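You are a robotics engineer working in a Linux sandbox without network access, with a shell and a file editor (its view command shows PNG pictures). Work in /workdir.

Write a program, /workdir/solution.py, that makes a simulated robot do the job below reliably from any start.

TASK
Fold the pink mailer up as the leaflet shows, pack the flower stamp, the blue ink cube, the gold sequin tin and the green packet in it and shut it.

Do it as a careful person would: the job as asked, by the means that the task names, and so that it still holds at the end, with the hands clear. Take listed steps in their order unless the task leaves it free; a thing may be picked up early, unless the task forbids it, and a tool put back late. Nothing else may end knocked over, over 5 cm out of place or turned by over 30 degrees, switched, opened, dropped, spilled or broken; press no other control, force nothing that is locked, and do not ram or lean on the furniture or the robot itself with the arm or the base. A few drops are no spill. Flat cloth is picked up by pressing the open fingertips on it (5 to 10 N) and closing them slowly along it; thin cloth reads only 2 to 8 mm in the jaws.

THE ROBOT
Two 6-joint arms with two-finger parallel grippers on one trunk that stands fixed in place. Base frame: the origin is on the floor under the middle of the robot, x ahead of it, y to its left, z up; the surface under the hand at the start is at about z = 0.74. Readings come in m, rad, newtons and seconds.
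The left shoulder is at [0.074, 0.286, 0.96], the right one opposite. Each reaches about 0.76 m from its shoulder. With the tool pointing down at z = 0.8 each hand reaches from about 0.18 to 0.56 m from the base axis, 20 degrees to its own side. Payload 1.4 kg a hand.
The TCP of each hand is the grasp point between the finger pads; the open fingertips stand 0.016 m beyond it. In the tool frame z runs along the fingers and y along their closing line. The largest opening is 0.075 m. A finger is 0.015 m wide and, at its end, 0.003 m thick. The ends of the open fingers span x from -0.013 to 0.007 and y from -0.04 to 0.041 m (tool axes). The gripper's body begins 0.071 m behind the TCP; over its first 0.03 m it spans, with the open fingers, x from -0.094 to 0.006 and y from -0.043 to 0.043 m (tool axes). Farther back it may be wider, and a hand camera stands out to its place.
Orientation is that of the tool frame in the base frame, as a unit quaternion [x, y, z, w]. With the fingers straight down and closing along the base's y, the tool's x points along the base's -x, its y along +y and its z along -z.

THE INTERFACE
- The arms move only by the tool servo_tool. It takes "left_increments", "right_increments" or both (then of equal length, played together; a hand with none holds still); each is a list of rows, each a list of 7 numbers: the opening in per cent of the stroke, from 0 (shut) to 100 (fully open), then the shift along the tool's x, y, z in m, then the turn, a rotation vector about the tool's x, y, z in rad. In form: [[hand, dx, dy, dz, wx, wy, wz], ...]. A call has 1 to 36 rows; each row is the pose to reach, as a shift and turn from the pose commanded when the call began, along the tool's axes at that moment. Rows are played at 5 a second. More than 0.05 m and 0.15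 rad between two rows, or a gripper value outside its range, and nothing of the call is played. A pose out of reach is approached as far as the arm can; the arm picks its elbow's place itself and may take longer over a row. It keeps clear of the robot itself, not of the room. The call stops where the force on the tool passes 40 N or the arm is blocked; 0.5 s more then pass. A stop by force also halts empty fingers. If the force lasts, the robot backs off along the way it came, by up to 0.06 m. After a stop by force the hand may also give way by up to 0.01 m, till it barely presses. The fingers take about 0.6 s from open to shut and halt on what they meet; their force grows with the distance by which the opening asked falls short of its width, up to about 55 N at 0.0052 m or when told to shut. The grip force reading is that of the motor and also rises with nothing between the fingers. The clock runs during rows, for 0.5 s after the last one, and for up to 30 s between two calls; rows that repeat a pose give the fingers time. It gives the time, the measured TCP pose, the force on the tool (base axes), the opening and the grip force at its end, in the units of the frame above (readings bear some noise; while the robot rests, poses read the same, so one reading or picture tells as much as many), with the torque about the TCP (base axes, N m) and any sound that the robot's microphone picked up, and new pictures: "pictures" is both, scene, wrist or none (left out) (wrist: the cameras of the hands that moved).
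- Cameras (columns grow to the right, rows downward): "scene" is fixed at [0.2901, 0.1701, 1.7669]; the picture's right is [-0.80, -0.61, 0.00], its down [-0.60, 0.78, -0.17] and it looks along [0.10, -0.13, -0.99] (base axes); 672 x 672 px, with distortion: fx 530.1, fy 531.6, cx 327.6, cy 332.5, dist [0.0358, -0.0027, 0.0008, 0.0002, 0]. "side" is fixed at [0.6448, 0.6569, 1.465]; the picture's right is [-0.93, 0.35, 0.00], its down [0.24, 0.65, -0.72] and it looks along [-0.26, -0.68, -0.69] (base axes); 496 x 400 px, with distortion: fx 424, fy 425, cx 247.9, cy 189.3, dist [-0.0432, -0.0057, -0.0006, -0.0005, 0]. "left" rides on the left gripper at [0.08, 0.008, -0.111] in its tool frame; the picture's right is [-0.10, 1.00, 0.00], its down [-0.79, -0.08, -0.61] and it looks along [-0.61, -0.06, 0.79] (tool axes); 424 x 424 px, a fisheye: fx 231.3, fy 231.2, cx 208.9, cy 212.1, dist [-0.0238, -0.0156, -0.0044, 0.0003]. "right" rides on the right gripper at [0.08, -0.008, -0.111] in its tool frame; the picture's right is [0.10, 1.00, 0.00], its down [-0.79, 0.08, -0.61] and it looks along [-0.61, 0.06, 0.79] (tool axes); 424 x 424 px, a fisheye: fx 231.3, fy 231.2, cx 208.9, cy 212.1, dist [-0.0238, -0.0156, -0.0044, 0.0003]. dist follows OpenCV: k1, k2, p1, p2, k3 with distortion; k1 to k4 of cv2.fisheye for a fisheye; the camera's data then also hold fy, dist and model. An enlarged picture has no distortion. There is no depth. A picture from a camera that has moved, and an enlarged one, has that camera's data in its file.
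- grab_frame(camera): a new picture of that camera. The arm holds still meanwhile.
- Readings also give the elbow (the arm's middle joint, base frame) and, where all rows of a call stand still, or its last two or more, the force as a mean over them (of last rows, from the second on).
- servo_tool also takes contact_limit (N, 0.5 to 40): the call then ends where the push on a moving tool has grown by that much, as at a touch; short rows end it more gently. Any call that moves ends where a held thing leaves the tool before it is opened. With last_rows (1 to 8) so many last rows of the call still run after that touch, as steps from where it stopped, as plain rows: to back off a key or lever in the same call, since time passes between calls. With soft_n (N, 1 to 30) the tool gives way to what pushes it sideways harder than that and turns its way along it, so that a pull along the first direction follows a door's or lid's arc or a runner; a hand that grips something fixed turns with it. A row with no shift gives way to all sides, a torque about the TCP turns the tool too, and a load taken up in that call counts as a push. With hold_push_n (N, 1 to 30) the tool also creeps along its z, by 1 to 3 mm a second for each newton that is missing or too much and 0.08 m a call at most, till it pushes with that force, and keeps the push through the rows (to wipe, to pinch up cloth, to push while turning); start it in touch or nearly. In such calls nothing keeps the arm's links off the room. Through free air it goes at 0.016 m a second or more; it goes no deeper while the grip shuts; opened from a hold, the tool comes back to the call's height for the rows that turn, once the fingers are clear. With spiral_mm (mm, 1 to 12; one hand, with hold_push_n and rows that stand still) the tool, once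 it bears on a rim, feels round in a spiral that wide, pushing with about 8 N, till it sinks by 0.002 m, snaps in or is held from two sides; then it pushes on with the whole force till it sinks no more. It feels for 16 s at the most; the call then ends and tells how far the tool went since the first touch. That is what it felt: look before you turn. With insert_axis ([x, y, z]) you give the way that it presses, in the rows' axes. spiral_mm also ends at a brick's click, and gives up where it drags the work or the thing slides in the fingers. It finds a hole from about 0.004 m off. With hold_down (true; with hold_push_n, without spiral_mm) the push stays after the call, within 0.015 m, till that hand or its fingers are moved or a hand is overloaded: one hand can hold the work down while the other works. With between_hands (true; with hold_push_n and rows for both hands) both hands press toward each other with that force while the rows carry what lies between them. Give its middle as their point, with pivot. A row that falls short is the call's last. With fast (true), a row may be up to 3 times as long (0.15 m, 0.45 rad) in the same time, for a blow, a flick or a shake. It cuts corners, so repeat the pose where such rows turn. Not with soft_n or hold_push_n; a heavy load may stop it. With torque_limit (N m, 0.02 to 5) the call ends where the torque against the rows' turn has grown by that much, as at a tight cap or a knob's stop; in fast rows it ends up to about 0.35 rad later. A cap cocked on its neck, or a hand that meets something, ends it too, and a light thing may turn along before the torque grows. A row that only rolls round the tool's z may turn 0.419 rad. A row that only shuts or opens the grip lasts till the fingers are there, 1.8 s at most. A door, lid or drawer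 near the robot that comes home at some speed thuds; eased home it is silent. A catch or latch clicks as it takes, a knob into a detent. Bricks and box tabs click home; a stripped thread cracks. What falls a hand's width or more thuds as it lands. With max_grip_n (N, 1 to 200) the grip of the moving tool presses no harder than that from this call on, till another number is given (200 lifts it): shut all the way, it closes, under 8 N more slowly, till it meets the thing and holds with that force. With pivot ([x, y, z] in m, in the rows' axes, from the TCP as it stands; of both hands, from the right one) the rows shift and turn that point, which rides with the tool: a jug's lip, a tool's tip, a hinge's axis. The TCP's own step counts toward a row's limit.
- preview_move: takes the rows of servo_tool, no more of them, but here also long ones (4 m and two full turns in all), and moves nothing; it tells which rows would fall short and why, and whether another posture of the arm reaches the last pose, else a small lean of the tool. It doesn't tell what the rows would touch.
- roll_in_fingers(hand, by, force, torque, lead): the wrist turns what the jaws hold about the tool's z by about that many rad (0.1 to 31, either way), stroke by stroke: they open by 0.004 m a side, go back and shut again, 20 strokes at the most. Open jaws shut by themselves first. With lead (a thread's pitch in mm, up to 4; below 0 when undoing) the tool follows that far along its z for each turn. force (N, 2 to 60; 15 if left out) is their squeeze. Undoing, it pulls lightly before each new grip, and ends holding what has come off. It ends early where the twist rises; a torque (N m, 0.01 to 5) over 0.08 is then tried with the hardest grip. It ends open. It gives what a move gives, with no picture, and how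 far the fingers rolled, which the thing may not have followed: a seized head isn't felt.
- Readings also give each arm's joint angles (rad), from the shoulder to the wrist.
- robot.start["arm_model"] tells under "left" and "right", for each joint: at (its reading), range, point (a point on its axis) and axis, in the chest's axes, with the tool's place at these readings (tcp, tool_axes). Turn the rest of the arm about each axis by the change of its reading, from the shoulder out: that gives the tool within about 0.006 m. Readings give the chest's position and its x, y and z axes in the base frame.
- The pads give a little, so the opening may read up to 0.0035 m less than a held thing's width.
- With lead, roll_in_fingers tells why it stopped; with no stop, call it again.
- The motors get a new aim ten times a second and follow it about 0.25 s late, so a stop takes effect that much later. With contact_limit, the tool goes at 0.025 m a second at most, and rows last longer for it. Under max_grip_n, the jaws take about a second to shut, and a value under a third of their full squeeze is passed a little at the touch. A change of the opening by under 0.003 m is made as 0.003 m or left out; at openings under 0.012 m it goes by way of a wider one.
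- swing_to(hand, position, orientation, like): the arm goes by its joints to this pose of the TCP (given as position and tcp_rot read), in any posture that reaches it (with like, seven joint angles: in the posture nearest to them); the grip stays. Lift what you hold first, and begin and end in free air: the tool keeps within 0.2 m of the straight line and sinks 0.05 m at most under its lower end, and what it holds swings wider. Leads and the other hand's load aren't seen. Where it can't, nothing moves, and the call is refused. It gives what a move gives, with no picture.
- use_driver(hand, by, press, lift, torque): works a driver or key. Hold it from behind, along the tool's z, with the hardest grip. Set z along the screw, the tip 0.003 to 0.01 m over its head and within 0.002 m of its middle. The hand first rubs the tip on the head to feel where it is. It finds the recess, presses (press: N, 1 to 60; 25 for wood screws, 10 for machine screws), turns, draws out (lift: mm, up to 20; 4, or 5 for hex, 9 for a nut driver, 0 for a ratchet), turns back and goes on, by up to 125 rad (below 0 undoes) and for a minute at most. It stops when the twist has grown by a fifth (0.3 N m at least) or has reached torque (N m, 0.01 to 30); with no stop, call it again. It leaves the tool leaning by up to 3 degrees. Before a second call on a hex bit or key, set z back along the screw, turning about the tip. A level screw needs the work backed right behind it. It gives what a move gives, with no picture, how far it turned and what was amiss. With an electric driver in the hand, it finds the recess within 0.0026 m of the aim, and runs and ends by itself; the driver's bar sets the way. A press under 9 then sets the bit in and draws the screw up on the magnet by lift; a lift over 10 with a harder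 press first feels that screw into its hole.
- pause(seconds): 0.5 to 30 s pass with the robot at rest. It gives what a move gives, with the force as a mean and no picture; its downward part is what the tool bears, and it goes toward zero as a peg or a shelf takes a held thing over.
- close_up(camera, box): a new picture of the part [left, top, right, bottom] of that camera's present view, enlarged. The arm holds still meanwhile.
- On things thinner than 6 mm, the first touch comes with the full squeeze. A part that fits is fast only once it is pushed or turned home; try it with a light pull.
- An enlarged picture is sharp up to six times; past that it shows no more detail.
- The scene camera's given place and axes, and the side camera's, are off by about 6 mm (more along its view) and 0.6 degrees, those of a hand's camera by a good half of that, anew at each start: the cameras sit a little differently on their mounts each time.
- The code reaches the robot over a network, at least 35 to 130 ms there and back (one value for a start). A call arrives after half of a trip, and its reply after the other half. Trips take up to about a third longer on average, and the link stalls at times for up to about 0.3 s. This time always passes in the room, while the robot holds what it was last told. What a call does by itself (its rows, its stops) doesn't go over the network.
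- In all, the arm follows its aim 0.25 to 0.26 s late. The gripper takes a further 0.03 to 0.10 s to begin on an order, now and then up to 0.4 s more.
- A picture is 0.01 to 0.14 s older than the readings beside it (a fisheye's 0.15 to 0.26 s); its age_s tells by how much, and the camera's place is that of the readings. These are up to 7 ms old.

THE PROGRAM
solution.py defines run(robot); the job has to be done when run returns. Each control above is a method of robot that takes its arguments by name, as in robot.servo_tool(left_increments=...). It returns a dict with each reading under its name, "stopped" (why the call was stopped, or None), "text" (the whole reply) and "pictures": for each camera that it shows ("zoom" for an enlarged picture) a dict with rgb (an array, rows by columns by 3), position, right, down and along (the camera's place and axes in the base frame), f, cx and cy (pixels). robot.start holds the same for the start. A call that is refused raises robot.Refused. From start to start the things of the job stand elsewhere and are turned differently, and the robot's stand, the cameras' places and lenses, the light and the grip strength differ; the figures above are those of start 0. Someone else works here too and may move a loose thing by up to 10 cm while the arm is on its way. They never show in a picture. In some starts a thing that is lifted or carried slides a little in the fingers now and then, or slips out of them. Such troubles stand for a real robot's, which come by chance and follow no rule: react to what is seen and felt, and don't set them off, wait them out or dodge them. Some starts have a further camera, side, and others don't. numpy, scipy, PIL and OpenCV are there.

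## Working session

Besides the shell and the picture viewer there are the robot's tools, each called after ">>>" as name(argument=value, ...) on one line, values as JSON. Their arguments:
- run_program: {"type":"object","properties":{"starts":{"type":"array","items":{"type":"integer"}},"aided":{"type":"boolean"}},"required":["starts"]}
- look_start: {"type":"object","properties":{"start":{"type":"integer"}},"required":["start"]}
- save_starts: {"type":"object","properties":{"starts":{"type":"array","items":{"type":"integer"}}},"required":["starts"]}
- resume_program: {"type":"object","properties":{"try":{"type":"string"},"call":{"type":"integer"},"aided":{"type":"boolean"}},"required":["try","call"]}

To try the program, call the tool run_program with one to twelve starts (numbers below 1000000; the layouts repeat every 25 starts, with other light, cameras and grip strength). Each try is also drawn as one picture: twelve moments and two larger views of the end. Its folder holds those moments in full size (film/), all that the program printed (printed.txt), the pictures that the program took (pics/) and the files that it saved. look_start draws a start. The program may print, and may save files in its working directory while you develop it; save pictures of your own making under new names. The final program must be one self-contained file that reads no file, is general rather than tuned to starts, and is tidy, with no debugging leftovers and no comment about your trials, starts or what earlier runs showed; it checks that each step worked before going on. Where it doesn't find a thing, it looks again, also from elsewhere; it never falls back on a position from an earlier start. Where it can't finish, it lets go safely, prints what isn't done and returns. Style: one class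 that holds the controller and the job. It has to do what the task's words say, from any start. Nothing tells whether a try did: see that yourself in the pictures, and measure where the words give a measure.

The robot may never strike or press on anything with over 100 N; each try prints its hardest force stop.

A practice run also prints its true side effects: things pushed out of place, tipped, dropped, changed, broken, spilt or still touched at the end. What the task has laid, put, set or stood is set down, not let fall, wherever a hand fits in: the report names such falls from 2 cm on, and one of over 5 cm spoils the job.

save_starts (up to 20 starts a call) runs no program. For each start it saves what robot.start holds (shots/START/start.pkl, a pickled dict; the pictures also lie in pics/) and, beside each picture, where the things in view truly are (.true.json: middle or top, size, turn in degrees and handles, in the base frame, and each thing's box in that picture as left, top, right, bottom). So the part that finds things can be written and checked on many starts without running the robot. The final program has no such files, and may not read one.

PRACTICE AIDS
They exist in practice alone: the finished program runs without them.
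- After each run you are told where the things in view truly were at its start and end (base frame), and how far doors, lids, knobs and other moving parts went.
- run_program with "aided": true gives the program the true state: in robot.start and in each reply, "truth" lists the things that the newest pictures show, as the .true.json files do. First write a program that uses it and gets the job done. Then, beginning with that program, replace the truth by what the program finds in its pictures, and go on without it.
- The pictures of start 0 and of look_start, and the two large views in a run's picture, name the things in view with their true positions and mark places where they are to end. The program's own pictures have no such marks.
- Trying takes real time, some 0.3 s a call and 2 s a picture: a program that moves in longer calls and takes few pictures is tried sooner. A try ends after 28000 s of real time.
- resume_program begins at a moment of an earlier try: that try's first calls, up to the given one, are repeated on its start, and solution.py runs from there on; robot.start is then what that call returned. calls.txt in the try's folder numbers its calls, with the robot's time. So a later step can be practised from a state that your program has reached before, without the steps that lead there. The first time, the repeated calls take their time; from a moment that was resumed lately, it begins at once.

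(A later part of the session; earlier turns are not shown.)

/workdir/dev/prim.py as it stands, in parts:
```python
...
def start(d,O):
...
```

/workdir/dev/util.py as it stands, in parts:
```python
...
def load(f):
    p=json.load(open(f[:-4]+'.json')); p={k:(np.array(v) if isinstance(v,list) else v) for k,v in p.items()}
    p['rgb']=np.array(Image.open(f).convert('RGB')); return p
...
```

```bash
cd /workdir; ls runs | tail -20; ls runs/083_start12 runs/083_start12/pics | head -60; cat dev/lay.py dev/util.py dev/geo.py mo.py; python3 - <<'E'
import json,pickle
t=json.load(open('shots/0/pics/000_scene.true.json')) if False else None
import glob
print(glob.glob('shots/0/*')+glob.glob('shots/0/*/*'))
E
```

```text
064_start12
065_start12
066_start12
067_start12
068_start12
069_start12
070_start12
071_start12
072_start12
073_start12
074_start12
075_start12
076_start12
077_start12
078_start12
079_start12
080_start12
081_start12
082_start12
083_start12
runs/083_start12:
calls.txt
film
film.png
pics
printed.txt
solution.py
states.pkl

runs/083_start12/pics:
283_left.json
283_left.png
283_scene.json
283_scene.png
285_left.json
285_left.png
286_left.json
286_left.png
287_left.json
287_left.png
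288_left.json
288_left.png
289_left.json
289_left.png
290_left.json
290_left.png
291_left.json
291_left.png
291_scene.json
291_scene.png
292_left.json
292_left.png
292_scene.json
292_scene.png
293_left.json
293_left.png
293_scene.json
293_scene.png
294_left.json
294_left.png
294_scene.json
294_scene.png
295_left.json
295_left.png
295_scene.json
295_scene.png
296_left.json
296_left.png
297_left.json
297_left.png
298_left.json
298_left.png
299_left.json
299_left.png
300_right.json
300_right.png
300_scene.json
300_scene.png
302_left.json
302_left.png
import sys; sys.path.insert(0,'/workdir/dev')
exec(open('/workdir/dev/lib.py').read()); exec(open('/workdir/dev/model.py').read())
ims=[]
for s in range(25):
    st=pickle.load(open(f'/workdir/shots/{s}/start.pkl','rb')); pic=st['pictures']['scene']
    X,Y=np.meshgrid(np.arange(.9,.1,-.003),np.arange(.55,-.55,-.003),indexing='ij')
    uv=project(pic,np.c_[X.ravel(),Y.ravel(),np.full(X.size,.74)]).reshape(*X.shape,2).astype(np.float32)
    im=cv2.remap(pic['rgb'],uv[...,0],uv[...,1],cv2.INTER_LINEAR)
    for n,p in PANELS.items():
        q=p[3]@Rz(5).T+A(.41,.12,0); cv2.polylines(im,[np.c_[(.55-q[:,1])/.003,(.9-q[:,0])/.003].round().astype(np.int32)],True,(0,0,255),1)
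    cv2.putText(im,str(s),(3,18),0,.7,(255,255,0),2); ims.append(im)
ims.append(ims[0]*0)
for k,(a,b) in enumerate(((0,12),(12,24))):
    cv2.imwrite(f'/workdir/v/lay{k}.png',np.vstack([np.hstack(ims[i:i+4]) for i in range(a,b,4)])[...,::-1])
exec(open('/workdir/dev/lib.py').read()); exec(open('/workdir/dev/model.py').read())
from PIL import Image
import glob
def load(f):
    p=json.load(open(f[:-4]+'.json')); p={k:(np.array(v) if isinstance(v,list) else v) for k,v in p.items()}
    p['rgb']=np.array(Image.open(f).convert('RGB')); return p
def show(ims,cols,f='/workdir/v/a.png'):
    h=max(i.shape[0] for i in ims); w=max(i.shape[1] for i in ims); W=np.zeros((h*((len(ims)-1)//cols+1),w*cols,3),np.uint8)
    for k,i in enumerate(ims): W[k//cols*h:k//cols*h+i.shape[0],k%cols*w:k%cols*w+i.shape[1]]=i
    Image.fromarray(W).save(f)
exec(open('/workdir/dev/kin.py').read())
exec(open('/workdir/dev/est.py').read())
exec(open('/workdir/dev/util.py').read())
X,Y,UP=np.eye(3)
def cloud(gap=0):
    P=[];L=[]
    for s in np.r_[np.arange(0,54,3.),np.arange(54,88,5.)]:
        x0=np.interp(s,(0,12,29,54,87),(-4.9,-16,-26.6,-92,-92)); t=np.interp(s,(0,27,46,87),(2.9,7.7,15.6,20))
        for x in np.linspace(x0,6,max(2,int((6-x0)/4))):
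            for y in(0,t/2,t):
                for sg in(1,-1): P.append((x,sg*(gap/2+y),-s)); L.append(('tip' if s<30 else 'fin')+('+' if sg>0 else '-'))
    for s in np.arange(87,200,8.):
        for k in((1,.8,.6,.4,.2) if s==87 else (1,)):
            for a in np.linspace(0,6.28,50): P.append((-44+50*k*np.cos(a),43*k*np.sin(a),-s)); L.append('body')
    for x in np.arange(6,100,6.):
        for y in(-21,-10,0,10,21):
            for s in(112,127,142): P.append((x,y,-s)); L.append('cam')
    return np.array(P),np.array(L)
def pdist(P,n,T):
    R,t=T[n]; Q=(P-t*1000)@R; poly=PANELS[n][3][:,:2]*1000; a=poly; b=np.roll(poly,-1,0); d=b-a
    u=np.clip(((Q[:,None,:2]-a)*d).sum(2)/(d*d).sum(1),0,1); e=np.linalg.norm(Q[:,None,:2]-a-u[...,None]*d,axis=2).min(1)
    c=((a[:,1]>Q[:,1:2])!=(b[:,1]>Q[:,1:2]))&(Q[:,:1]<d[:,0]*(Q[:,1:2]-a[:,1])/(d[:,1]+1e-12)+a[:,0]); e[c.sum(1)%2==1]=0
    return np.hypot(e,Q[:,2]-1.5)-1.5
def clear(p,M,gap,ang,lim=15,skip=()):
    P,L=cloud(gap); P=P@(M@DOWN).T+p; T=frames(ang); out=[]
    for n in PANELS:
        if n in skip: continue
        d=pdist(P,n,T); k=d.argmin()
        if d[k]<lim: out.append(f'{n}:{d[k]:.0f}({L[k]})')
    k=P[:,2].argmin()
    if P[k,2]<lim: out.append(f'table:{P[k,2]:.0f}({L[k]})')
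    return ' '.join(out)
def view(items,ang,f='/workdir/v/a.png',views=((0,2),(1,2),(0,1)),k=1.5):
    T=frames(ang); ims=[]
    for i,j in views:
        im=np.full((520,520,3),255,np.uint8); o=A(260,420 if j==2 else 260)
        px=lambda Q:np.round(o+Q[:,[i,j]]*A(k,-k)).astype(np.int32)
        for p,M,gap in items:
            P,L=cloud(gap); P=P@(M@DOWN).T+p
            for q,l in zip(px(P),L): cv2.circle(im,tuple(map(int,q)),1,{'b':(150,150,150),'c':(0,150,0)}.get(l[0],(0,0,200) if l[-1]=='+' else (0,160,200)),-1)
        for n,pp in PANELS.items():
            R,t=T[n]; cv2.polylines(im,[px((pp[3]@R.T+t)*1000)],True,(220,0,100),1,cv2.LINE_AA)
        ims.append(im)
    show(ims,3,f)
#!/usr/bin/env python3
import sys,os
from PIL import Image, ImageDraw
cols=int(sys.argv[1]); w=int(sys.argv[2]); fs=sys.argv[3:]
ims=[Image.open(f).convert('RGB') for f in fs]
ims=[i.resize((w,int(w*i.size[1]/i.size[0])),Image.LANCZOS) for i in ims]
rows=[ims[i:i+cols] for i in range(0,len(ims),cols)]
H=[max(i.size[1] for i in r) for r in rows]
W=Image.new('RGB',(cols*w,sum(H)))
for k,(f,i) in enumerate(zip(fs,ims)):
    d=ImageDraw.Draw(i); d.rectangle([0,0,90,12],fill=(0,0,0)); d.text((2,0),os.path.basename(f)[:-4],fill=(255,255,0))
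    W.paste(i,(k%cols*w,sum(H[:k//cols])))
W.save('/workdir/v/a.png')
['shots/0/start.pkl', 'shots/0/pics', 'shots/0/pics/000_scene.png', 'shots/0/pics/000_left.json', 'shots/0/pics/000_left.png', 'shots/0/pics/000_side.true.json', 'shots/0/pics/000_scene.json', 'shots/0/pics/000_scene.true.json', 'shots/0/pics/000_right.true.json', 'shots/0/pics/000_right.png', 'shots/0/pics/000_left.true.json', 'shots/0/pics/000_side.json', 'shots/0/pics/000_right.json', 'shots/0/pics/000_side.png']
```

View /workdir/v/lay0.png

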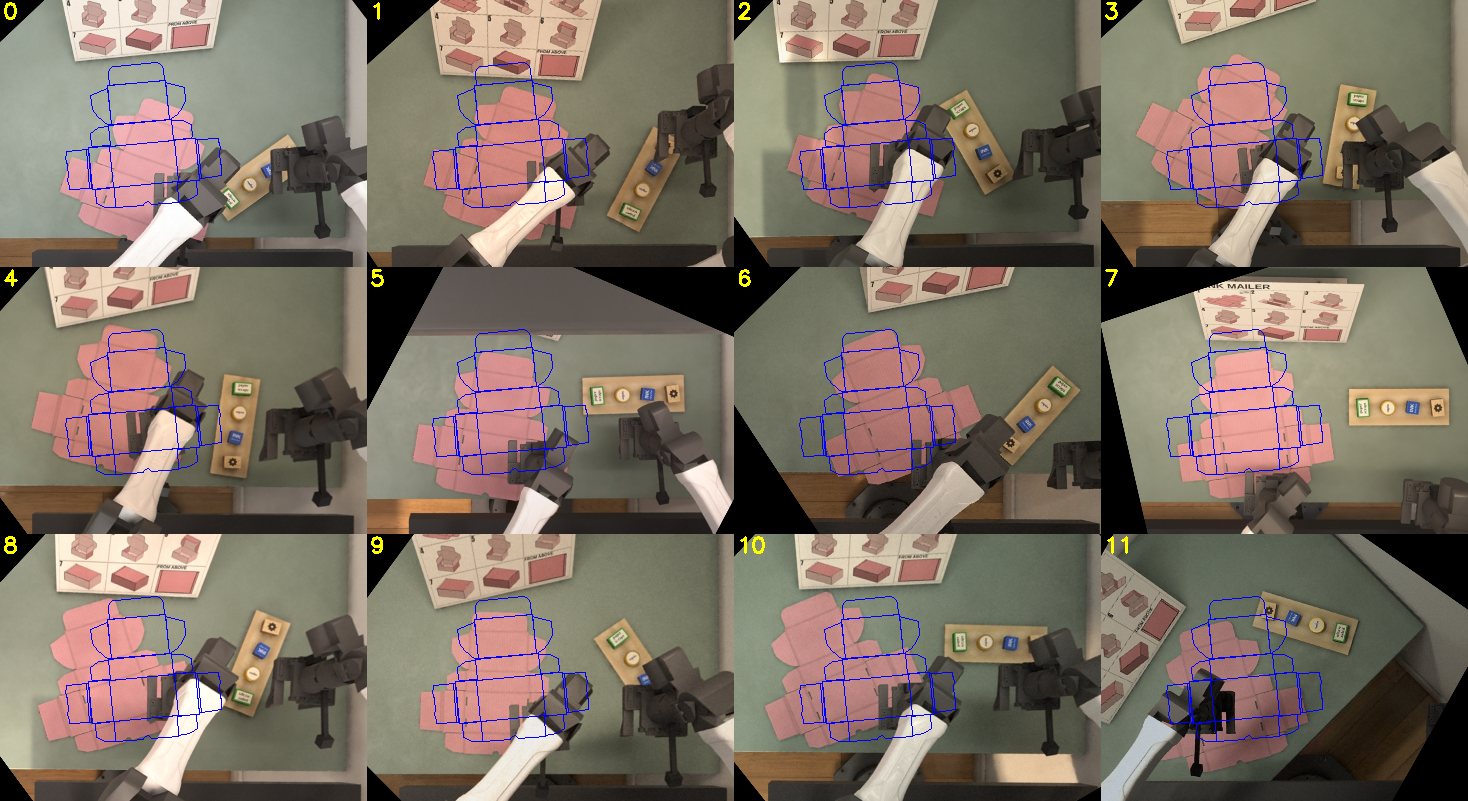

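View /workdir/v/lay1.png

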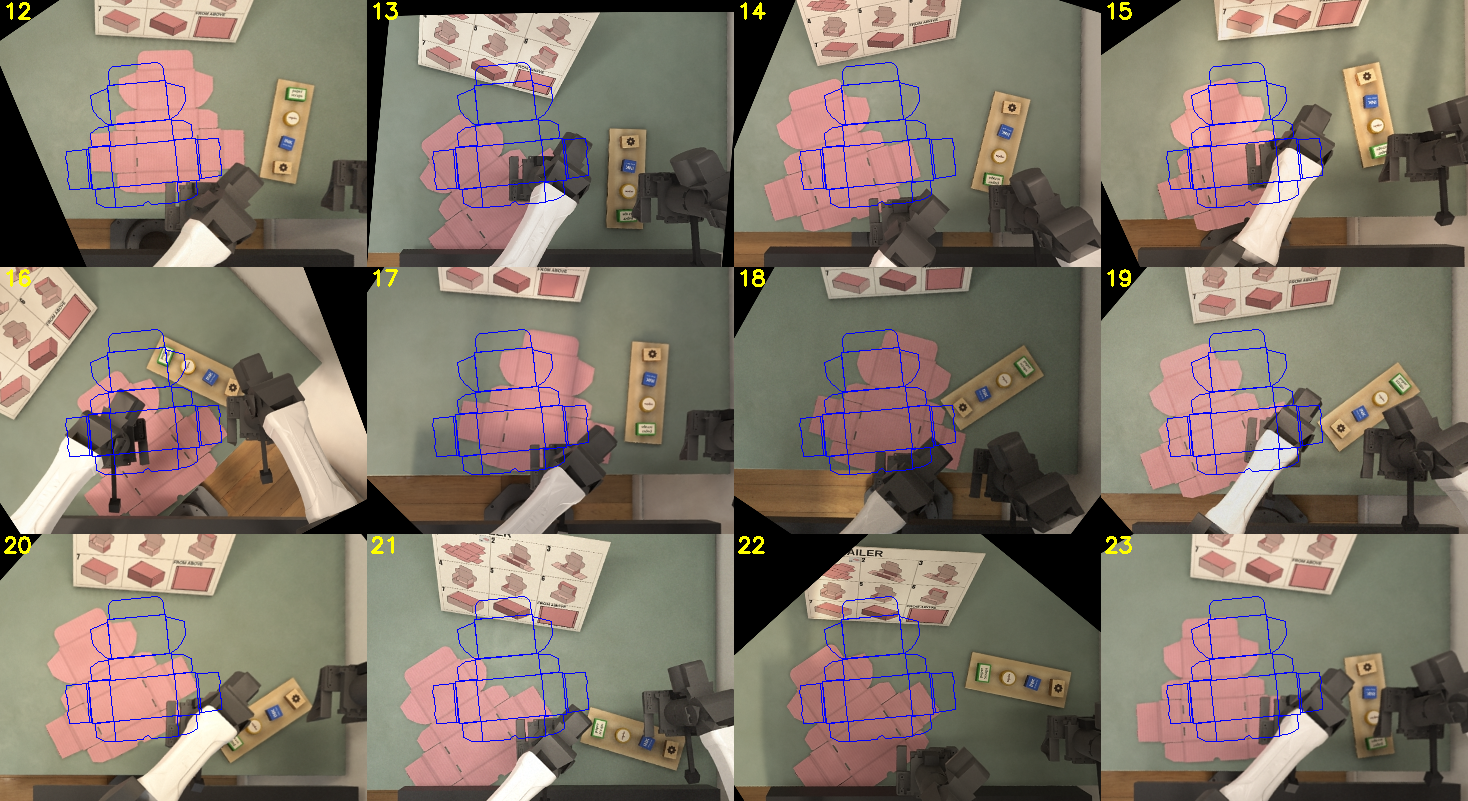

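```bash
cd /workdir; python3 - <<'E'
import json,pickle,numpy as np
t=json.load(open('shots/0/pics/000_scene.true.json'))
print(type(t), list(t)[:5] if isinstance(t,dict) else len(t))
print(json.dumps(t)[:2500])
st=pickle.load(open('shots/0/start.pkl','rb'))
print([k for k in st]); print({k:(v.shape if hasattr(v,'shape') else v) for k,v in st['pictures']['left'].items()})
for s in range(25):
    t=json.load(open(f'shots/{s}/pics/000_scene.true.json')); st=pickle.load(open(f'shots/{s}/start.pkl','rb'))
    th=t['things'] if 'things' in t else t
    m=[x for x in th if x['name']=='pink mailer'] if isinstance(th,list) else [th.get('pink mailer')]
    print(s,m[0]['centre'] if m and m[0] else None, m[0]['yaw']+90 if m and m[0] else None,st['chest position'],list(st['pictures']),np.round(st['pictures']['scene']['position'],2),st['pictures']['scene']['rgb'].shape,np.round(st['left_position'],2),np.round(st['right_position'],2))
E
cat runs/083_start12/calls.txt | tail -5; tail -20 runs/083_start12/printed.txt
```

```text
<class 'dict'> ['time_s', 'things']
{"time_s": 0.0, "things": [{"name": "pink mailer", "centre": [0.308, 0.145, 0.741], "size": [0.196, 0.123, 0.003], "yaw": -109.0, "tilt": 0, "foot_top_z": [0.74, 0.743], "box": [272, 359, 375, 464]}, {"name": "flower stamp", "centre": [0.435, -0.31, 0.757], "size": [0.05, 0.036, 0.017], "yaw": 41.0, "tilt": 0, "foot_top_z": [0.749, 0.766]}, {"name": "pink mailer inside", "top": [0.312, 0.144, 0.743], "size": [0.152, 0.096], "yaw": -109.0}, {"name": "blue ink cube", "centre": [0.393, -0.25, 0.757], "size": [0.036, 0.036, 0.017], "yaw": 27.0, "tilt": 0, "foot_top_z": [0.749, 0.766], "box": [405, 216, 425, 234]}, {"name": "gold sequin tin", "centre": [0.35, -0.189, 0.757], "size": [0.046, 0.046, 0.017], "yaw": 35.0, "tilt": 0,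 "foot_top_z": [0.749, 0.766], "box": [404, 246, 427, 271]}, {"name": "green packet", "centre": [0.308, -0.13, 0.757], "size": [0.054, 0.036, 0.016], "yaw": 39.0, "tilt": 0, "foot_top_z": [0.749, 0.765], "box": [400, 285, 431, 304]}, {"name": "swap goods board", "centre": [0.372, -0.22, 0.744], "size": [0.11, 0.3, 0.009], "yaw": 35.0, "tilt": 0, "foot_top_z": [0.74, 0.749], "box": [388, 173, 442, 316]}, {"name": "pink mailer right outer wall", "centre": [0.265, 0.023, 0.741], "moves": "turns", "axis": [-0.94, 0.33, 0.0], "pivot": [0.276, 0.052, 0.741], "now": 0.0, "shut_open": [90.0, 0.0]}, {"name": "pink mailer right wall top", "centre": [0.254, -0.01, 0.741], "moves": "turns", "axis": [-0.94, 0.33, 0.0], "pivot": [0.255, -0.007, 0.741], "now": 0.0, "shut_open": [90.0, 0.0]}, {"name": "pink mailer right front ear", "centre": [0.181, 0.06, 0.741], "handles": [[0.178, 0.038, 0.741]], "moves": "turns", "axis": [-0.94, 0.33, 0.0], "pivot": [0.188, 0.087, 0.741], "now": -0.0, "shut_open": [90.0, 0.0]}, {"name": "pink mailer right inner wall", "centre": [0.242, -0.043, 0.741], "handles": [[0.235, -0.065, 0.741]], "moves": "turns", "axis": [-0.94, 0.33, 0.0], "pivot": [0.253, -0.013, 0.741], "now": 0.0, "shut_open": [90.0, 0.0], "box": [426, 341, 444, 377]}, {"name": "pink mailer right back ear", "centre": [0.354, -0.001, 0.741], "handles": [[0.343, -0.02, 0.741]], "moves": "turns", "axis": [-0.94, 0.33, 0.0], "pivot": [0.365, 0.025, 0.741], "now": 0.0, "shut_open": [90.0, 0.0]}, {"name": "pink mailer front wall", "centre": [0.22, 0.176, 0.741], "moves": "turns", "axis": [0.33, 0.94, 0.0], "pivot": [0.25, 0.166, 0.741], "now": 0.0, "shut_open": [90.0, 0.0], "box": [308, 416, 383, 491]}, {"name": "pink mailer back wall", "centre": [0.396, 0.115
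['stopped', 'text', 't', 'left_position', 'left_tcp_rot', 'left_contact_force', 'left_torque', 'left_finger_gap', 'left_grasp_force', 'left_joint angles', 'left_elbow', 'right_position', 'right_tcp_rot', 'right_contact_force', 'right_torque', 'right_finger_gap', 'right_grasp_force', 'right_joint angles', 'right_elbow', 'chest position', 'chest axes', 'pictures', 'arm_model']
{'position': (3,), 'right': (3,), 'down': (3,), 'along': (3,), 'f': 231.3, 'cx': 208.9, 'cy': 212.1, 'fy': 231.2, 'dist': (4,), 'model': 'fisheye', 'age_s': 0.177, 'rgb': (424, 424, 3)}
0 [0.308, 0.145, 0.741] -19.0 [-0.0, -0.0002, 0.9599] ['scene', 'right', 'left', 'side'] [0.29 0.17 1.77] (672, 672, 3) [0.27 0.06 1.01] [ 0.33 -0.22  0.95]
1 [0.326, 0.139, 0.741] -17.0 [0.0, -0.0001, 0.9599] ['scene', 'right', 'left', 'side'] [0.24 0.14 1.78] (672, 672, 3) [0.27 0.02 0.95] [ 0.37 -0.27  0.95]
2 [0.369, 0.15, 0.741] -19.0 [-0.0001, 0.0001, 0.96] ['scene', 'right', 'left', 'side'] [0.27 0.31 1.74] (672, 672, 3) [0.31 0.12 0.95] [ 0.34 -0.21  0.95]
3 [0.431, 0.226, 0.741] -27.0 [-0.0001, -0.0, 0.9601] ['scene', 'right', 'left', 'side'] [0.31 0.23 1.8 ] (672, 672, 3) [0.32 0.1  0.95] [ 0.32 -0.11  0.97]
4 [0.417, 0.217, 0.741] -13.0 [0.0001, 0.0, 0.96] ['scene', 'right', 'left', 'side'] [0.23 0.3  1.77] (672, 672, 3) [0.31 0.13 0.95] [ 0.3  -0.14  1.02]
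5 [0.323, 0.194, 0.741] -9.0 [0.0001, -0.0001, 0.9599] ['scene', 'right', 'left', 'side'] [0.53 0.31 2.15] (672, 672, 3) [0.31 0.13 0.99] [ 0.36 -0.16  0.95]
6 [0.415, 0.061, 0.741] 22.0 [-0.0001, 0.0001, 0.9601] ['scene', 'right', 'left', 'side'] [0.31 0.23 1.75] (672, 672, 3) [0.27 0.03 1.  ] [ 0.27 -0.29  0.95]
7 [0.342, 0.081, 0.741] 8.0 [-0.0001, -0.0001, 0.9599] ['scene', 'right', 'left', 'side'] [0.73 0.03 2.11] (672, 672, 3) [0.27 0.03 0.95] [ 0.29 -0.32  1.03]
8 [0.396, 0.203, 0.741] 17.0 [0.0002, 0.0, 0.9599] ['scene', 'right', 'left', 'side'] [0.25 0.33 1.75] (672, 672, 3) [0.32 0.1  0.95] [ 0.36 -0.17  0.95]
9 [0.374, 0.173, 0.741] -2.0 [0.0002, 0.0, 0.9601] ['scene', 'right', 'left', 'side'] [0.26 0.17 1.76] (672, 672, 3) [0.26 0.07 0.97] [ 0.3  -0.15  1.01]
10 [0.414, 0.229, 0.741] 23.0 [-0.0, 0.0, 0.9598] ['scene', 'right', 'left', 'side'] [0.3  0.31 1.79] (672, 672, 3) [0.32 0.11 0.95] [ 0.36 -0.16  0.95]
11 [0.331, 0.162, 0.741] 14.0 [-0.0002, 0.0, 0.96] ['scene', 'right', 'left', 'side'] [ 0.26 -0.23  2.17] (672, 672, 3) [0.31 0.13 0.98] [ 0.27 -0.45  0.99]
12 [0.445, 0.045, 0.741] 1.0 [0.0001, 0.0001, 0.9601] ['scene', 'right', 'left', 'side'] [0.4  0.21 1.72] (672, 672, 3) [0.27 0.04 1.  ] [ 0.32 -0.29  1.02]
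13 [0.276, 0.149, 0.741] 37.0 [-0.0001, -0.0, 0.9601] ['scene', 'right', 'left', 'side'] [0.38 0.27 1.79] (672, 672, 3) [0.32 0.1  0.95] [ 0.29 -0.16  1.02]
14 [0.345, 0.228, 0.741] 17.0 [-0.0001, 0.0001, 0.9601] ['scene', 'right', 'left', 'side'] [0.49 0.16 1.84] (672, 672, 3) [0.26 0.09 1.  ] [ 0.29 -0.17  1.01]
15 [0.353, 0.152, 0.741] 16.0 [0.0, -0.0, 0.96] ['scene', 'right', 'left', 'side'] [0.28 0.31 1.75] (672, 672, 3) [0.32 0.1  0.95] [ 0.34 -0.2   0.95]
16 [0.311, 0.08, 0.741] 37.0 [-0.0001, 0.0, 0.9599] ['scene', 'right', 'left', 'side'] [ 0.28 -0.02  1.74] (672, 672, 3) [0.31 0.13 0.95] [ 0.36 -0.16  0.95]
17 [0.418, 0.045, 0.741] -10.0 [0.0, -0.0, 0.9599] ['scene', 'right', 'left', 'side'] [0.31 0.16 1.78] (672, 672, 3) [0.27 0.03 0.95] [ 0.33 -0.29  1.02]
18 [0.406, 0.087, 0.741] -14.0 [0.0003, -0.0001, 0.96] ['scene', 'right', 'left', 'side'] [0.41 0.05 1.76] (672, 672, 3) [0.27 0.04 0.99] [ 0.29 -0.16  1.01]
19 [0.386, 0.206, 0.741] 21.0 [0.0, -0.0001, 0.96] ['scene', 'right', 'left', 'side'] [0.28 0.19 1.82] (672, 672, 3) [0.32 0.08 0.95] [ 0.3  -0.16  1.02]
20 [0.394, 0.186, 0.741] 27.0 [0.0, 0.0002, 0.96] ['scene', 'right', 'left', 'side'] [0.2  0.28 1.76] (672, 672, 3) [0.27 0.06 0.95] [ 0.32 -0.24  1.03]
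21 [0.281, 0.224, 0.741] 32.0 [0.0001, -0.0002, 0.9598] ['scene', 'right', 'left', 'side'] [0.37 0.12 1.86] (672, 672, 3) [0.27 0.06 0.95] [ 0.32 -0.23  0.98]
22 [0.279, 0.158, 0.741] 34.0 [-0.0002, -0.0001, 0.96] ['scene', 'right', 'left', 'side'] [0.58 0.21 1.79] (672, 672, 3) [0.27 0.05 1.  ] [ 0.31 -0.29  0.95]
23 [0.345, 0.214, 0.741] 3.0 [0.0, 0.0001, 0.96] ['scene', 'right', 'left', 'side'] [0.24 0.26 1.82] (672, 672, 3) [0.26 0.07 0.99] [ 0.28 -0.18  1.01]
24 [0.32, 0.188, 0.741] 28.0 [-0.0001, 0.0001, 0.96] ['scene', 'right', 'left', 'side'] [0.25 0.25 1.8 ] (672, 672, 3) [0.26 0.07 0.98] [ 0.34 -0.21  0.95]
249 515.1 s servo_tool
250 525.7 s pause
251 525.8 s grab_frame
252 536.3 s pause
253 536.4 s grab_frame
#240 t=492.2 l tip=[-31.9  -3.2  96. ] err=[-6.2  1.8 -3.7] rot=2.2 F=[-0.6  0.2  1.3] gap=33.3
   ang: back=90.7* lid=63.0 tuck=119.2 wingL=88.6 wingR=89.7 | [0.408, 0.125, 0.741] 9.0 0
#241 t=493.6 l tip=[-36.7  -3.4  77.2] err=[-6.2  1.6 -6.9] rot=2.0 F=[-2.2  0.8  2.5] gap=33.3
   ang: back=90.7* lid=75.2 tuck=118.0 wingL=88.7 wingR=89.7 | [0.408, 0.125, 0.741] 9.0 0
#242 t=496.4 l tip=[-52.5  -3.   86.7] err=[-1.3  2.  -0.8] rot=0.3 F=[-1.3  0.  -0.5] gap=66.4
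   ang: back=90.7* lid=72.2 tuck=102.3 wingL=88.7 wingR=89.7 | [0.408, 0.125, 0.741] 9.0 0
#243 t=497.8 l tip=[-56.2  -4.1  75.6] err=[-1.9  0.9 -0.6] rot=0.2 F=[-0.6  0.7  2.2] gap=66.4
   ang: back=90.7* lid=79.4 tuck=98.5 wingL=88.8 wingR=89.7 | [0.408, 0.125, 0.741] 9.0 0
#244 t=499.0 l tip=[-56.8  -3.8  67.1] err=[-1.2  1.2 -0.4] rot=0.2 F=[ 0.4 -0.8  2.2] gap=66.4
   ang: back=90.7* lid=85.2 tuck=94.1 wingL=88.9 wingR=89.7 | [0.408, 0.125, 0.741] 9.0 0
#245 t=500.2 l tip=[-56.9  -3.7  59.4] err=[-1.1  1.3 -0.8] rot=0.2 F=[ 0.1 -0.3  2.4] gap=66.4
   ang: back=90.7* lid=90.6 tuck=89.0 wingL=89.0 wingR=89.7 | [0.408, 0.125, 0.741] 9.0 0
#246 t=501.4 l tip=[-57.   -4.1  57.1] err=[-1.3  0.9  2.8] rot=0.2 F=[-4.9  5.3 15.1] gap=66.1
   ang: back=90.7* lid=91.5 tuck=88.1 wingL=89.1 wingR=89.7 | [0.408, 0.125, 0.741] 9.0 0
#247 t=504.0 r tip=[ -11.1 -210.6  126.9] err=[-1.1 -0.6 -3.1] rot=0.4 F=[-0.5  0.2 -1.3] gap=59.6
   ang: back=90.7* lid=91.5 tuck=88.1 wingL=89.1 wingR=89.7 | [0.41, 0.124, 0.741] 10.0 0
#249 t=515.1 l tip=[-45.8  -4.5 140.9] err=[-0.8  0.5 -1.7] rot=0.1 F=[ 0.3 -0.4  0.1] gap=66.4
   ang: back=90.7* lid=91.5 tuck=88.1 wingL=89.1 wingR=89.7 | [0.41, 0.124, 0.741] 10.0 0
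   ang: back=90.7* lid=91.5 tuck=88.1 wingL=89.1 wingR=89.7 | [0.41, 0.124, 0.741] 10.0 0
   ang: back=90.7* lid=91.5 tuck=88.1 wingL=89.1 wingR=89.7 | [0.41, 0.124, 0.741] 10.0 0
```

View /workdir/runs/083_start12/film.png

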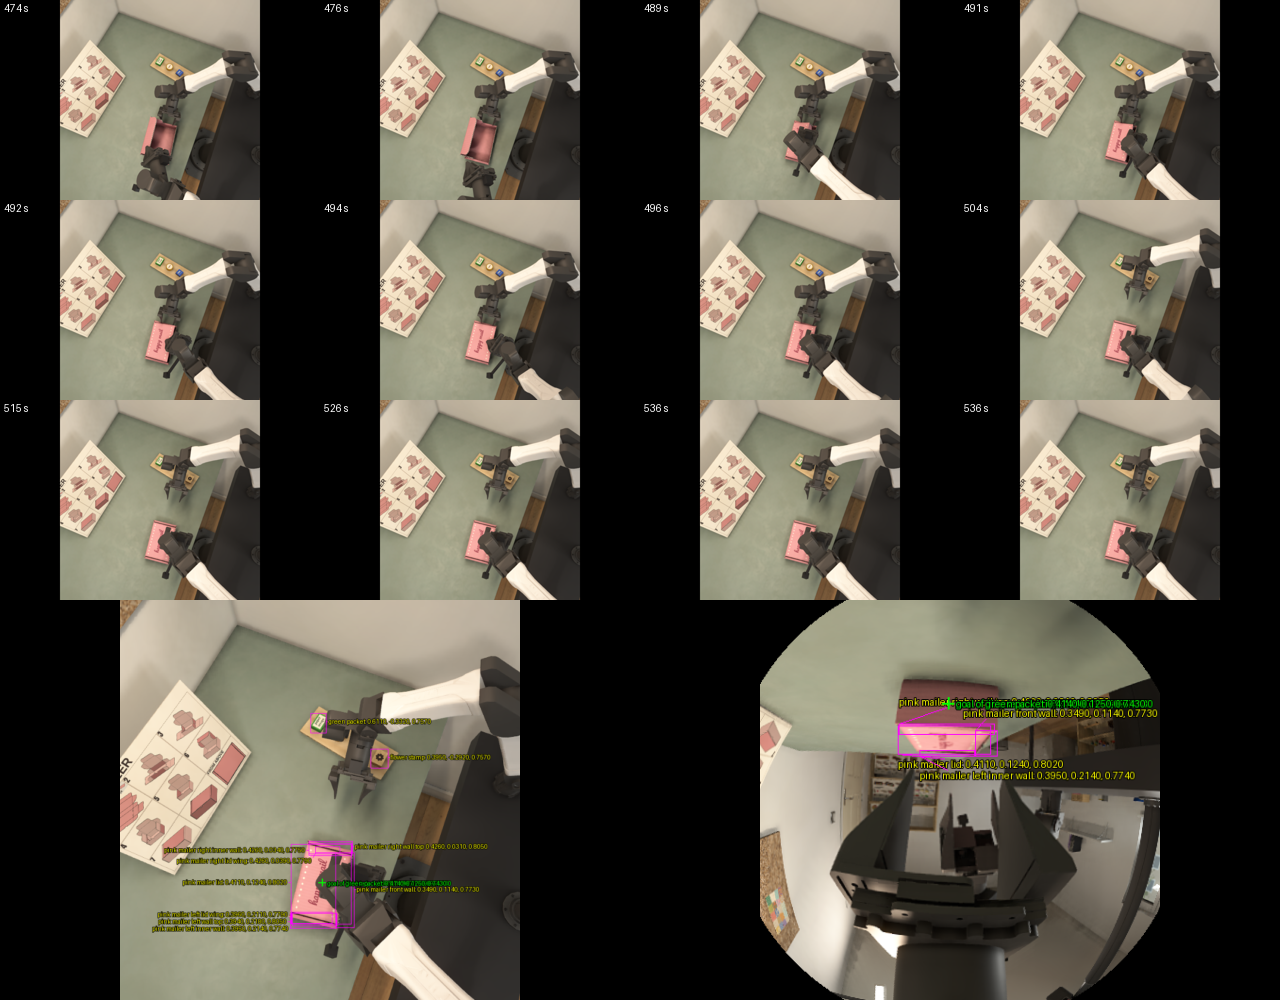

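```bash
cd /workdir; for r in 022 052 070; do echo "## $r"; tail -3 runs/${r}_start12/solution.py | cut -c1-200; cut -c1-150 runs/${r}_start12/printed.txt | head -70; done
```

```text
## 022
    drag(d,.39,.12,0,depth=0,hold_push_n=3)
    print(d.last['text'])
    d.save()
#7 t=15.4 l tip=[ -0.1 110.   10.3] err=[-0.1  0.   0.3] rot=0.2 F=[-0.9 -0.2  0. ] gap=0.0
#7 t=15.4 r tip=[  -0.6 -109.8    9.9] err=[-0.6  0.2 -0.1] rot=0.4 F=[-0.5  0.3  0.7] gap=0.0
#8 t=16.8 l tip=[ -0.1 109.9   1.9] err=[-0.1 -0.1  2.9] rot=0.1 F=[0.2 0.5 5. ] gap=0.0
#8 t=16.8 r tip=[  -1.1 -109.1    2.9] err=[-1.1  0.9  3.9] rot=0.5 F=[-1.6 -2.3  7.2] gap=0.0
#9 t=20.0 l tip=[-68.2 172.7   2.1] err=[11.  -7.2  3.1] rot=2.5 F=[ 2.8 -1.6  7.4] gap=0.0
#9 t=20.0 r tip=[ -4.6 -32.4   3.5] err=[ 3.3 -4.2  4.5] rot=1.1 F=[ 0.5 -4.4  8. ] gap=0.0
   ang:  | [0.413, 0.106, 0.741] 17.0 0
#10 t=21.3 l tip=[-79.9 179.5  48.6] err=[-0.7 -0.4 -1.4] rot=0.5 F=[ 0.4 -0.8 -0.9] gap=0.0
#10 t=21.3 r tip=[ -9.  -28.7  48.1] err=[-1.1 -0.5 -1.9] rot=0.6 F=[-0.7 -0.7 -0.9] gap=0.0
   ang:  | [0.412, 0.107, 0.742] 17.0 0
#11 t=22.5 l tip=[ -1.1 108.8   9.8] err=[-1.1 -1.2 -0.2] rot=0.2 F=[ 1.3 -0.5  0.2] gap=0.0
#11 t=22.5 r tip=[  -1.8 -110.3   10.2] err=[-1.8 -0.3  0.2] rot=0.2 F=[-1.6 -0.1  0.7] gap=0.0
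#12 t=23.7 l tip=[ -1.  109.8   2.4] err=[-1.  -0.2  1.4] rot=0.3 F=[-1.   0.   2.9] gap=0.0
#12 t=23.7 r tip=[  -1.  -109.1    3.5] err=[-1.   0.9  2.5] rot=0.4 F=[-0.5 -0.7  4.5] gap=0.0
#13 t=26.9 l tip=[ -2.7 110.2   2.5] err=[-2.2  2.3  1.5] rot=0.8 F=[-0.3  1.7  4.3] gap=0.0
#13 t=26.9 r tip=[ -53.8 -101.6    4.7] err=[11.   1.   3.7] rot=1.9 F=[ 1.5 -1.8  2.7] gap=0.0
   ang:  | [0.399, 0.106, 0.741] 11.0 0
#14 t=27.9 l tip=[ -1.6 111.1  48.9] err=[-1.1  3.2 -1.1] rot=0.5 F=[-0.2 -0.  -1.4] gap=0.0
#14 t=27.9 r tip=[ -66.  -103.8   48.7] err=[-1.2 -1.3 -1.3] rot=0.3 F=[-0.3 -0.4 -0.4] gap=0.0
   ang:  | [0.399, 0.106, 0.741] 11.0 0
#15 t=29.3 l tip=[ -1.9 109.   10.5] err=[-1.9 -1.   0.5] rot=0.4 F=[-0.1  0.6 -0.3] gap=0.0
#15 t=29.3 r tip=[   0.4 -111.3   10.5] err=[ 0.4 -1.3  0.5] rot=0.6 F=[0.3 0.5 0.7] gap=0.0
#16 t=30.5 l tip=[ -1.5 109.7   3.1] err=[-1.5 -0.3  0.1] rot=0.4 F=[-0.5  0.2 -0.2] gap=0.0
#16 t=30.5 r tip=[  -0.6 -111.3    4.8] err=[-0.6 -1.3  1.8] rot=0.6 F=[0.1 0.1 1. ] gap=0.0
#17 t=33.7 l tip=[  8.6 122.2   2.4] err=[-6.2 -1.2 -0.6] rot=1.2 F=[-0.3  0.1  3.2] gap=0.0
#17 t=33.7 r tip=[-16.4 -92.4   4.5] err=[10.8  0.1  1.5] rot=2.2 F=[ 1.9 -1.3  3.8] gap=0.0
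   ang:  | [0.396, 0.117, 0.741] 6.0 0
#18 t=34.6 l tip=[ 13.2 122.3  45.8] err=[-1.6 -1.2 -4.2] rot=0.4 F=[ 0.  -0.9 -1.7] gap=0.0
#18 t=34.6 r tip=[-26.2 -92.6  45. ] err=[ 1.  -0.1 -5. ] rot=0.6 F=[ 0.5 -0.2 -0.9] gap=0.0
   ang:  | [0.396, 0.117, 0.741] 6.0 0
t: 34.6
left_position: [0.3888, 0.2284, 0.8006]
left_tcp_rot: [-0.017, 1.0, -0.022, 0.009]
left_contact_force: [0.2, -0.9, -1.7]
left_torque: [-0.04, 0.01, 0.01]
left_finger_gap: 0.0
left_grasp_force: 44.9
left_joint angles: [0.168, 0.574, 0.0, 1.827, 0.714, 1.531, 0.204]
left_elbow: [0.2209, 0.273, 1.1819]
right_position: [0.3887, 0.0038, 0.8006]
right_tcp_rot: [-0.004, 0.979, 0.174, 0.102]
right_contact_force: [0.5, -0.1, -0.9]
right_torque: [0.0, -0.05, 0.01]
right_finger_gap: 0.0
right_grasp_force: 43.3
right_joint angles: [0.628, 0.654, 0.0, 1.737, 0.377, 1.41, 0.649]
right_elbow: [0.206, -0.194, 1.1691]
left joints allow a turn about the tool's z of: [2.269, -1.92]
right joints allow a turn about the tool's z of: [1.396, -2.793]
chest position: [0.0001, 0.0001, 0.9601]
chest axes: [[1.0, 0.0, 0.0], [0.0, 1.0, 0.0], [0.0, 0.0, 1.0]]
## 052
def run(robot):
    d=Bot(robot,('032_start12',38)); O='front back lid wingL outerL outerR'
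    start(d,O); front(d,O); ears(d,'front back wingL fearL bearL fearR bearR'); d.save()
#39 t=84.7 l tip=[195.9 142.2  12.2] err=[-0.1 -0.8 -3.5] rot=0.2 F=[-2.7 -0.4  0.2] gap=26.9
#40 t=86.1 l tip=[194.4 109.9  13.6] err=[-1.6 -1.1 -2.1] rot=0.3 F=[ 3.7  0.5 -0.4] gap=26.9
#41 t=89.3 l tip=[194.8 107.8  17.1] err=[-1.2 -1.6 -1.6] rot=0.6 F=[-1.  -0.5  1.2] gap=2.8
   ang: front=0.9* back=-0.3 lid=0.2 outerL=-0.1 wingL=37.8 outerR=0.0 | [0.4, 0.122, 0.742] 4.0 0
10.8
#42 t=91.4 r tip=[149.4 -52.6  46.8] err=[-0.6 -2.6 -5.2] rot=0.4 F=[-2.  -1.7 -0.2] gap=75.0
#43 t=94.3 r tip=[-93.6 -14.9  12.1] err=[1.4 0.1 1.1] rot=0.4 F=[-0.6 -0.8  0.9] gap=37.0
#44 t=95.9 r tip=[-97.  -17.8  -0. ] err=[-2.  -2.8 -3. ] rot=0.4 F=[ 0.9 -0.7 21.9] gap=37.0
#45 t=100.9 l tip=[  1.7 111.8 243.5] err=[ 3.   2.3 -8. ] rot=1.8 F=[ 2.8  1.5 -2.4] gap=2.8
   ang: front=70.2 back=4.4 lid=-0.6 outerL=-0.0* wingL=43.3 outerR=0.9 | [0.359, 0.118, 0.8] 5.0 70
#46 t=103.1 l tip=[137.8 109.8 159.4] err=[-2.1  0.3 -2. ] rot=0.7 F=[-1.8  0.3 -0.3] gap=2.8
#47 t=104.7 r tip=[-95.4 -15.1  51.2] err=[-0.4 -0.1 -1.8] rot=0.5 F=[ 1.7  1.5 -0.5] gap=37.0
#48 t=107.5 l tip=[192.5 109.3  29.9] err=[-1.5 -0.2 -0.5] rot=0.5 F=[-0.8 -0.3 -0.3] gap=2.8
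#48 t=107.5 r tip=[-39.  -58.4  69. ] err=[ 1.   1.6 -1. ] rot=0.4 F=[ 0.4  0.5 -0. ] gap=75.0
   ang: front=32.6 back=1.1 lid=1.9 outerL=-0.0* wingL=37.8 outerR=1.3 | [0.402, 0.12, 0.745] 6.0 2
   posture right 0
#49 t=108.7 r tip=[-24.  -45.9   9.9] err=[-2.  -0.9 -1.1] rot=0.4 F=[-0.  -1.4  0.7] gap=75.0
#50 t=110.4 r tip=[-25.2 -46.7   0.5] err=[-3.2 -1.7 -2.5] rot=0.7 F=[-0.9 -1.4 15.5] gap=75.0
#51 t=111.3 r tip=[-26.7 -48.8  -1.3] err=[-4.6 -3.8 -4.3] rot=0.7 F=[-2.4 -1.6 23.4] gap=75.0
   ang: front=32.6 back=5.2 lid=-0.5 outerL=-0.0* wingL=39.6 outerR=0.8 | [0.403, 0.12, 0.741] 6.0 0
#52 t=115.5 l tip=[ 62.6 126.4 128.1] err=[ 2.1 11.  -9.4] rot=2.9 F=[ 4.8  1.8 -5.8] gap=2.8
   ang: front=32.6 back=86.6 lid=3.1 outerL=0.4 wingL=8.7 outerR=1.6 | [0.405, 0.119, 0.744] 4.0 2
#53 t=118.3 l tip=[150.8 115.1  93.9] err=[-3.1  2.  -7.5] rot=1.7 F=[ 0.3  0.5 -1.9] gap=2.8
   ang: front=32.6 back=41.4 lid=0.3 outerL=0.4* wingL=27.5 outerR=0.8 | [0.405, 0.12, 0.741] 4.0 0
#54 t=120.3 r tip=[-22.8 -46.6  60.3] err=[-0.8 -1.6 -2.7] rot=0.3 F=[-0.5  0.7 -1.3] gap=75.0
#55 t=123.2 r tip=[   0.9 -205.3   59.2] err=[ 0.9 -0.3 -0.8] rot=0.2 F=[-2.1 -0.3 -0.2] gap=75.0
   ang: front=32.5* back=41.1 lid=0.3 outerL=0.4* wingL=26.8 outerR=0.5 | [0.408, 0.117, 0.742] 5.0 0
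   posture right 0
#56 t=124.4 r tip=[   0.3 -213.8   10.3] err=[ 0.3 -1.8 -0.7] rot=0.2 F=[-1.3  0.4  0.2] gap=75.0
#57 t=126.0 r tip=[  -1.8 -213.1    0.4] err=[-1.8 -1.1 -2.6] rot=0.2 F=[ 2.8 -2.4 15.5] gap=74.8
#58 t=126.9 r tip=[  -5.8 -214.6   -2.3] err=[-5.8 -2.6 -5.3] rot=0.7 F=[ 2.8 -1.6 21.8] gap=74.8
#59 t=127.8 r tip=[  -6.6 -215.    -3. ] err=[-6.6 -3.  -6. ] rot=1.2 F=[ 0.1 -1.3 24.7] gap=74.5
#60 t=132.6 l tip=[-32.3 124.6  94.8] err=[ 0.3  9.2 -4.2] rot=3.0 F=[ 3.1  1.4 -0. ] gap=2.8
   ang: front=32.5* back=41.6* lid=0.3* outerL=0.0 wingL=8.6 outerR=3.3 | [0.406, 0.117, 0.747] 6.0 3
#61 t=136.0 l tip=[ 98.8 119.8 124.5] err=[-3.7  4.9 -6.7] rot=2.5 F=[-2.3  1.2  0.3] gap=2.8
   ang: front=32.5* back=41.6* lid=3.1 outerL=0.0 wingL=13.1 outerR=2.0 | [0.407, 0.117, 0.746] 5.0 2
#62 t=137.4 l tip=[101.  115.9 126.9] err=[-1.5  1.  -4.3] rot=0.7 F=[ 0.3  1.  -0. ] gap=37.8
Traceback (most recent call last):
  File "solution.py", line 670, in run
    start(d,O); front(d,O); ears(d,'front back wingL fearL bearL fearR bearR'); d.save()
    ~~~~~^^^^^
  File "solution.py", line 641, in start
    d.go(left=[W(d,p+A(0,55,40))],pictures='both'); d.angles(O)
    ~~~~^^^^^^^^^^^^^^^^^^^^^^^^^^^^^^^^^^^^^^^^^^
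  File "solution.py", line 363, in go
    if e>.002: raise RuntimeError(f'{h} unreachable {p} {e} {q}')
               ^^^^^^^^^^^^^^^^^^^^^^^^^^^^^^^^^^^^^^^^^^^^^^^^^^
RuntimeError: left unreachable [0.4953 0.2952 0.9112] 0.02015006036509415 [-0.2204  0.8819  0.9016  1.5057  0.7502 -1.3844]
## 070
    d.go(left=[W(d,g=50)],hold=2,max_grip_n=200)
    p,R=d.aim('left'); d.go(left=[(p-R[:,2]*.05,)],pictures='both'); d.angles(O)
    d.save()
#61 t=134.8 l tip=[ 18.3 127.8 116.8] err=[15.7 12.4 -0.2] rot=4.6 F=[-0.1  9.9  7.3] gap=2.2
   ang: front=32.6* back=110.0* lid=-5.3 wingL=5.9 bearL=-0.4 bearR=-1.4 | [0.407, 0.117, 0.743] 5.0 1
#62 t=135.8 l tip=[ 13.  129.2 111.6] err=[14.  13.8 -1.2] rot=4.7 F=[-0.3  9.5 10.8] gap=2.2
   ang: front=32.6* back=114.4* lid=-9.0 wingL=5.8 bearL=-0.4 bearR=-1.4 | [0.407, 0.117, 0.741] 5.0 0
#63 t=136.8 l tip=[ 10.2 128.8 109.7] err=[13.8 13.4  0.4] rot=4.9 F=[-4.  12.5 18.4] gap=2.2
   ang: front=32.6* back=116.9* lid=-12.0 wingL=5.7 bearL=-0.4 bearR=-1.4 | [0.407, 0.117, 0.741] 5.0 0
#64 t=137.8 l tip=[ -0.4 129.2 101.3] err=[ 5.7 13.8 -4.3] rot=3.8 F=[-2.  10.4 10.7] gap=2.2
   ang: front=32.6* back=133.5* lid=-12.0* wingL=5.4 bearL=-0.4 bearR=-1.4 | [0.407, 0.117, 0.741] 5.0 0
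#65 t=138.8 l tip=[ -3.4 129.   97.9] err=[ 4.8 13.6 -3.9] rot=3.7 F=[-2.5 12.5 15.1] gap=2.2
   ang: front=32.6* back=138.0* lid=-12.0* wingL=5.4 bearL=-3.0 bearR=-3.2 | [0.407, 0.117, 0.741] 5.0 0
#66 t=139.7 l tip=[ -5.7 129.2  94.9] err=[ 4.4 13.8 -2.9] rot=3.6 F=[-3.4 12.7 21. ] gap=2.2
   ang: front=32.6* back=140.8* lid=-12.0* wingL=5.4 bearL=-7.3 bearR=-7.4 | [0.407, 0.117, 0.741] 5.0 0
#67 t=140.7 l tip=[ -8.2 129.1  91. ] err=[ 3.5 13.7 -2.7] rot=3.8 F=[-6.7 12.5 22. ] gap=2.2
   ang: front=32.6* back=143.2* lid=-12.0* wingL=5.5 bearL=-12.8 bearR=-12.8 | [0.407, 0.117, 0.741] 5.0 0
#68 t=141.7 l tip=[-10.2 129.5  87.3] err=[ 2.7 14.1 -2.1] rot=3.6 F=[-7.4 12.8 26.1] gap=2.2
   ang: front=32.6* back=145.3* lid=-12.0* wingL=5.5 bearL=-18.8 bearR=-18.8 | [0.407, 0.117, 0.741] 5.0 0
#69 t=142.7 l tip=[-12.  129.2  84.8] err=[ 1.9 13.8 -0.3] rot=3.7 F=[-7.6 14.1 30.2] gap=2.2
   ang: front=32.6* back=147.9* lid=-12.0* wingL=5.6 bearL=-25.0 bearR=-25.0 | [0.408, 0.117, 0.741] 5.0 0
   ang: front=32.6* back=158.4* lid=-12.0* wingL=5.6 bearL=-65.3 bearR=-65.3 | [0.408, 0.117, 0.741] 5.0 0
#72 t=152.9 l tip=[ 37.7 124.6 128.6] err=[-9.3 12.5 -8.6] rot=4.3 F=[-1.5  2.3 -1. ] gap=2.2
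   ang: front=32.6* back=114.4* lid=-7.1 wingL=-24.7 bearL=-32.1 bearR=-32.0 | [0.408, 0.117, 0.749] 5.0 1
#73 t=154.9 l tip=[ 71.9 129.6 127.5] err=[-8.3 14.2 -8.7] rot=4.2 F=[-3.3  1.5 -1.4] gap=2.2
   ang: front=32.6* back=88.9* lid=-8.4 wingL=2.7 bearL=-32.0 bearR=-32.0 | [0.408, 0.117, 0.747] 5.0 0
#74 t=156.3 l tip=[ 79.  118.2 132.2] err=[-1.2  2.8 -4. ] rot=0.9 F=[0.5 1.2 0.7] gap=37.0
#75 t=157.2 l tip=[ 82.8 146.7 169.4] err=[-1.9  0.5 -5.9] rot=0.3 F=[-1.9 -0.1 -1. ] gap=37.0
   ang: front=32.6* back=88.9* lid=-19.4 wingL=2.9 bearL=-32.0 bearR=-32.0 | [0.408, 0.117, 0.742] 5.0 0
```

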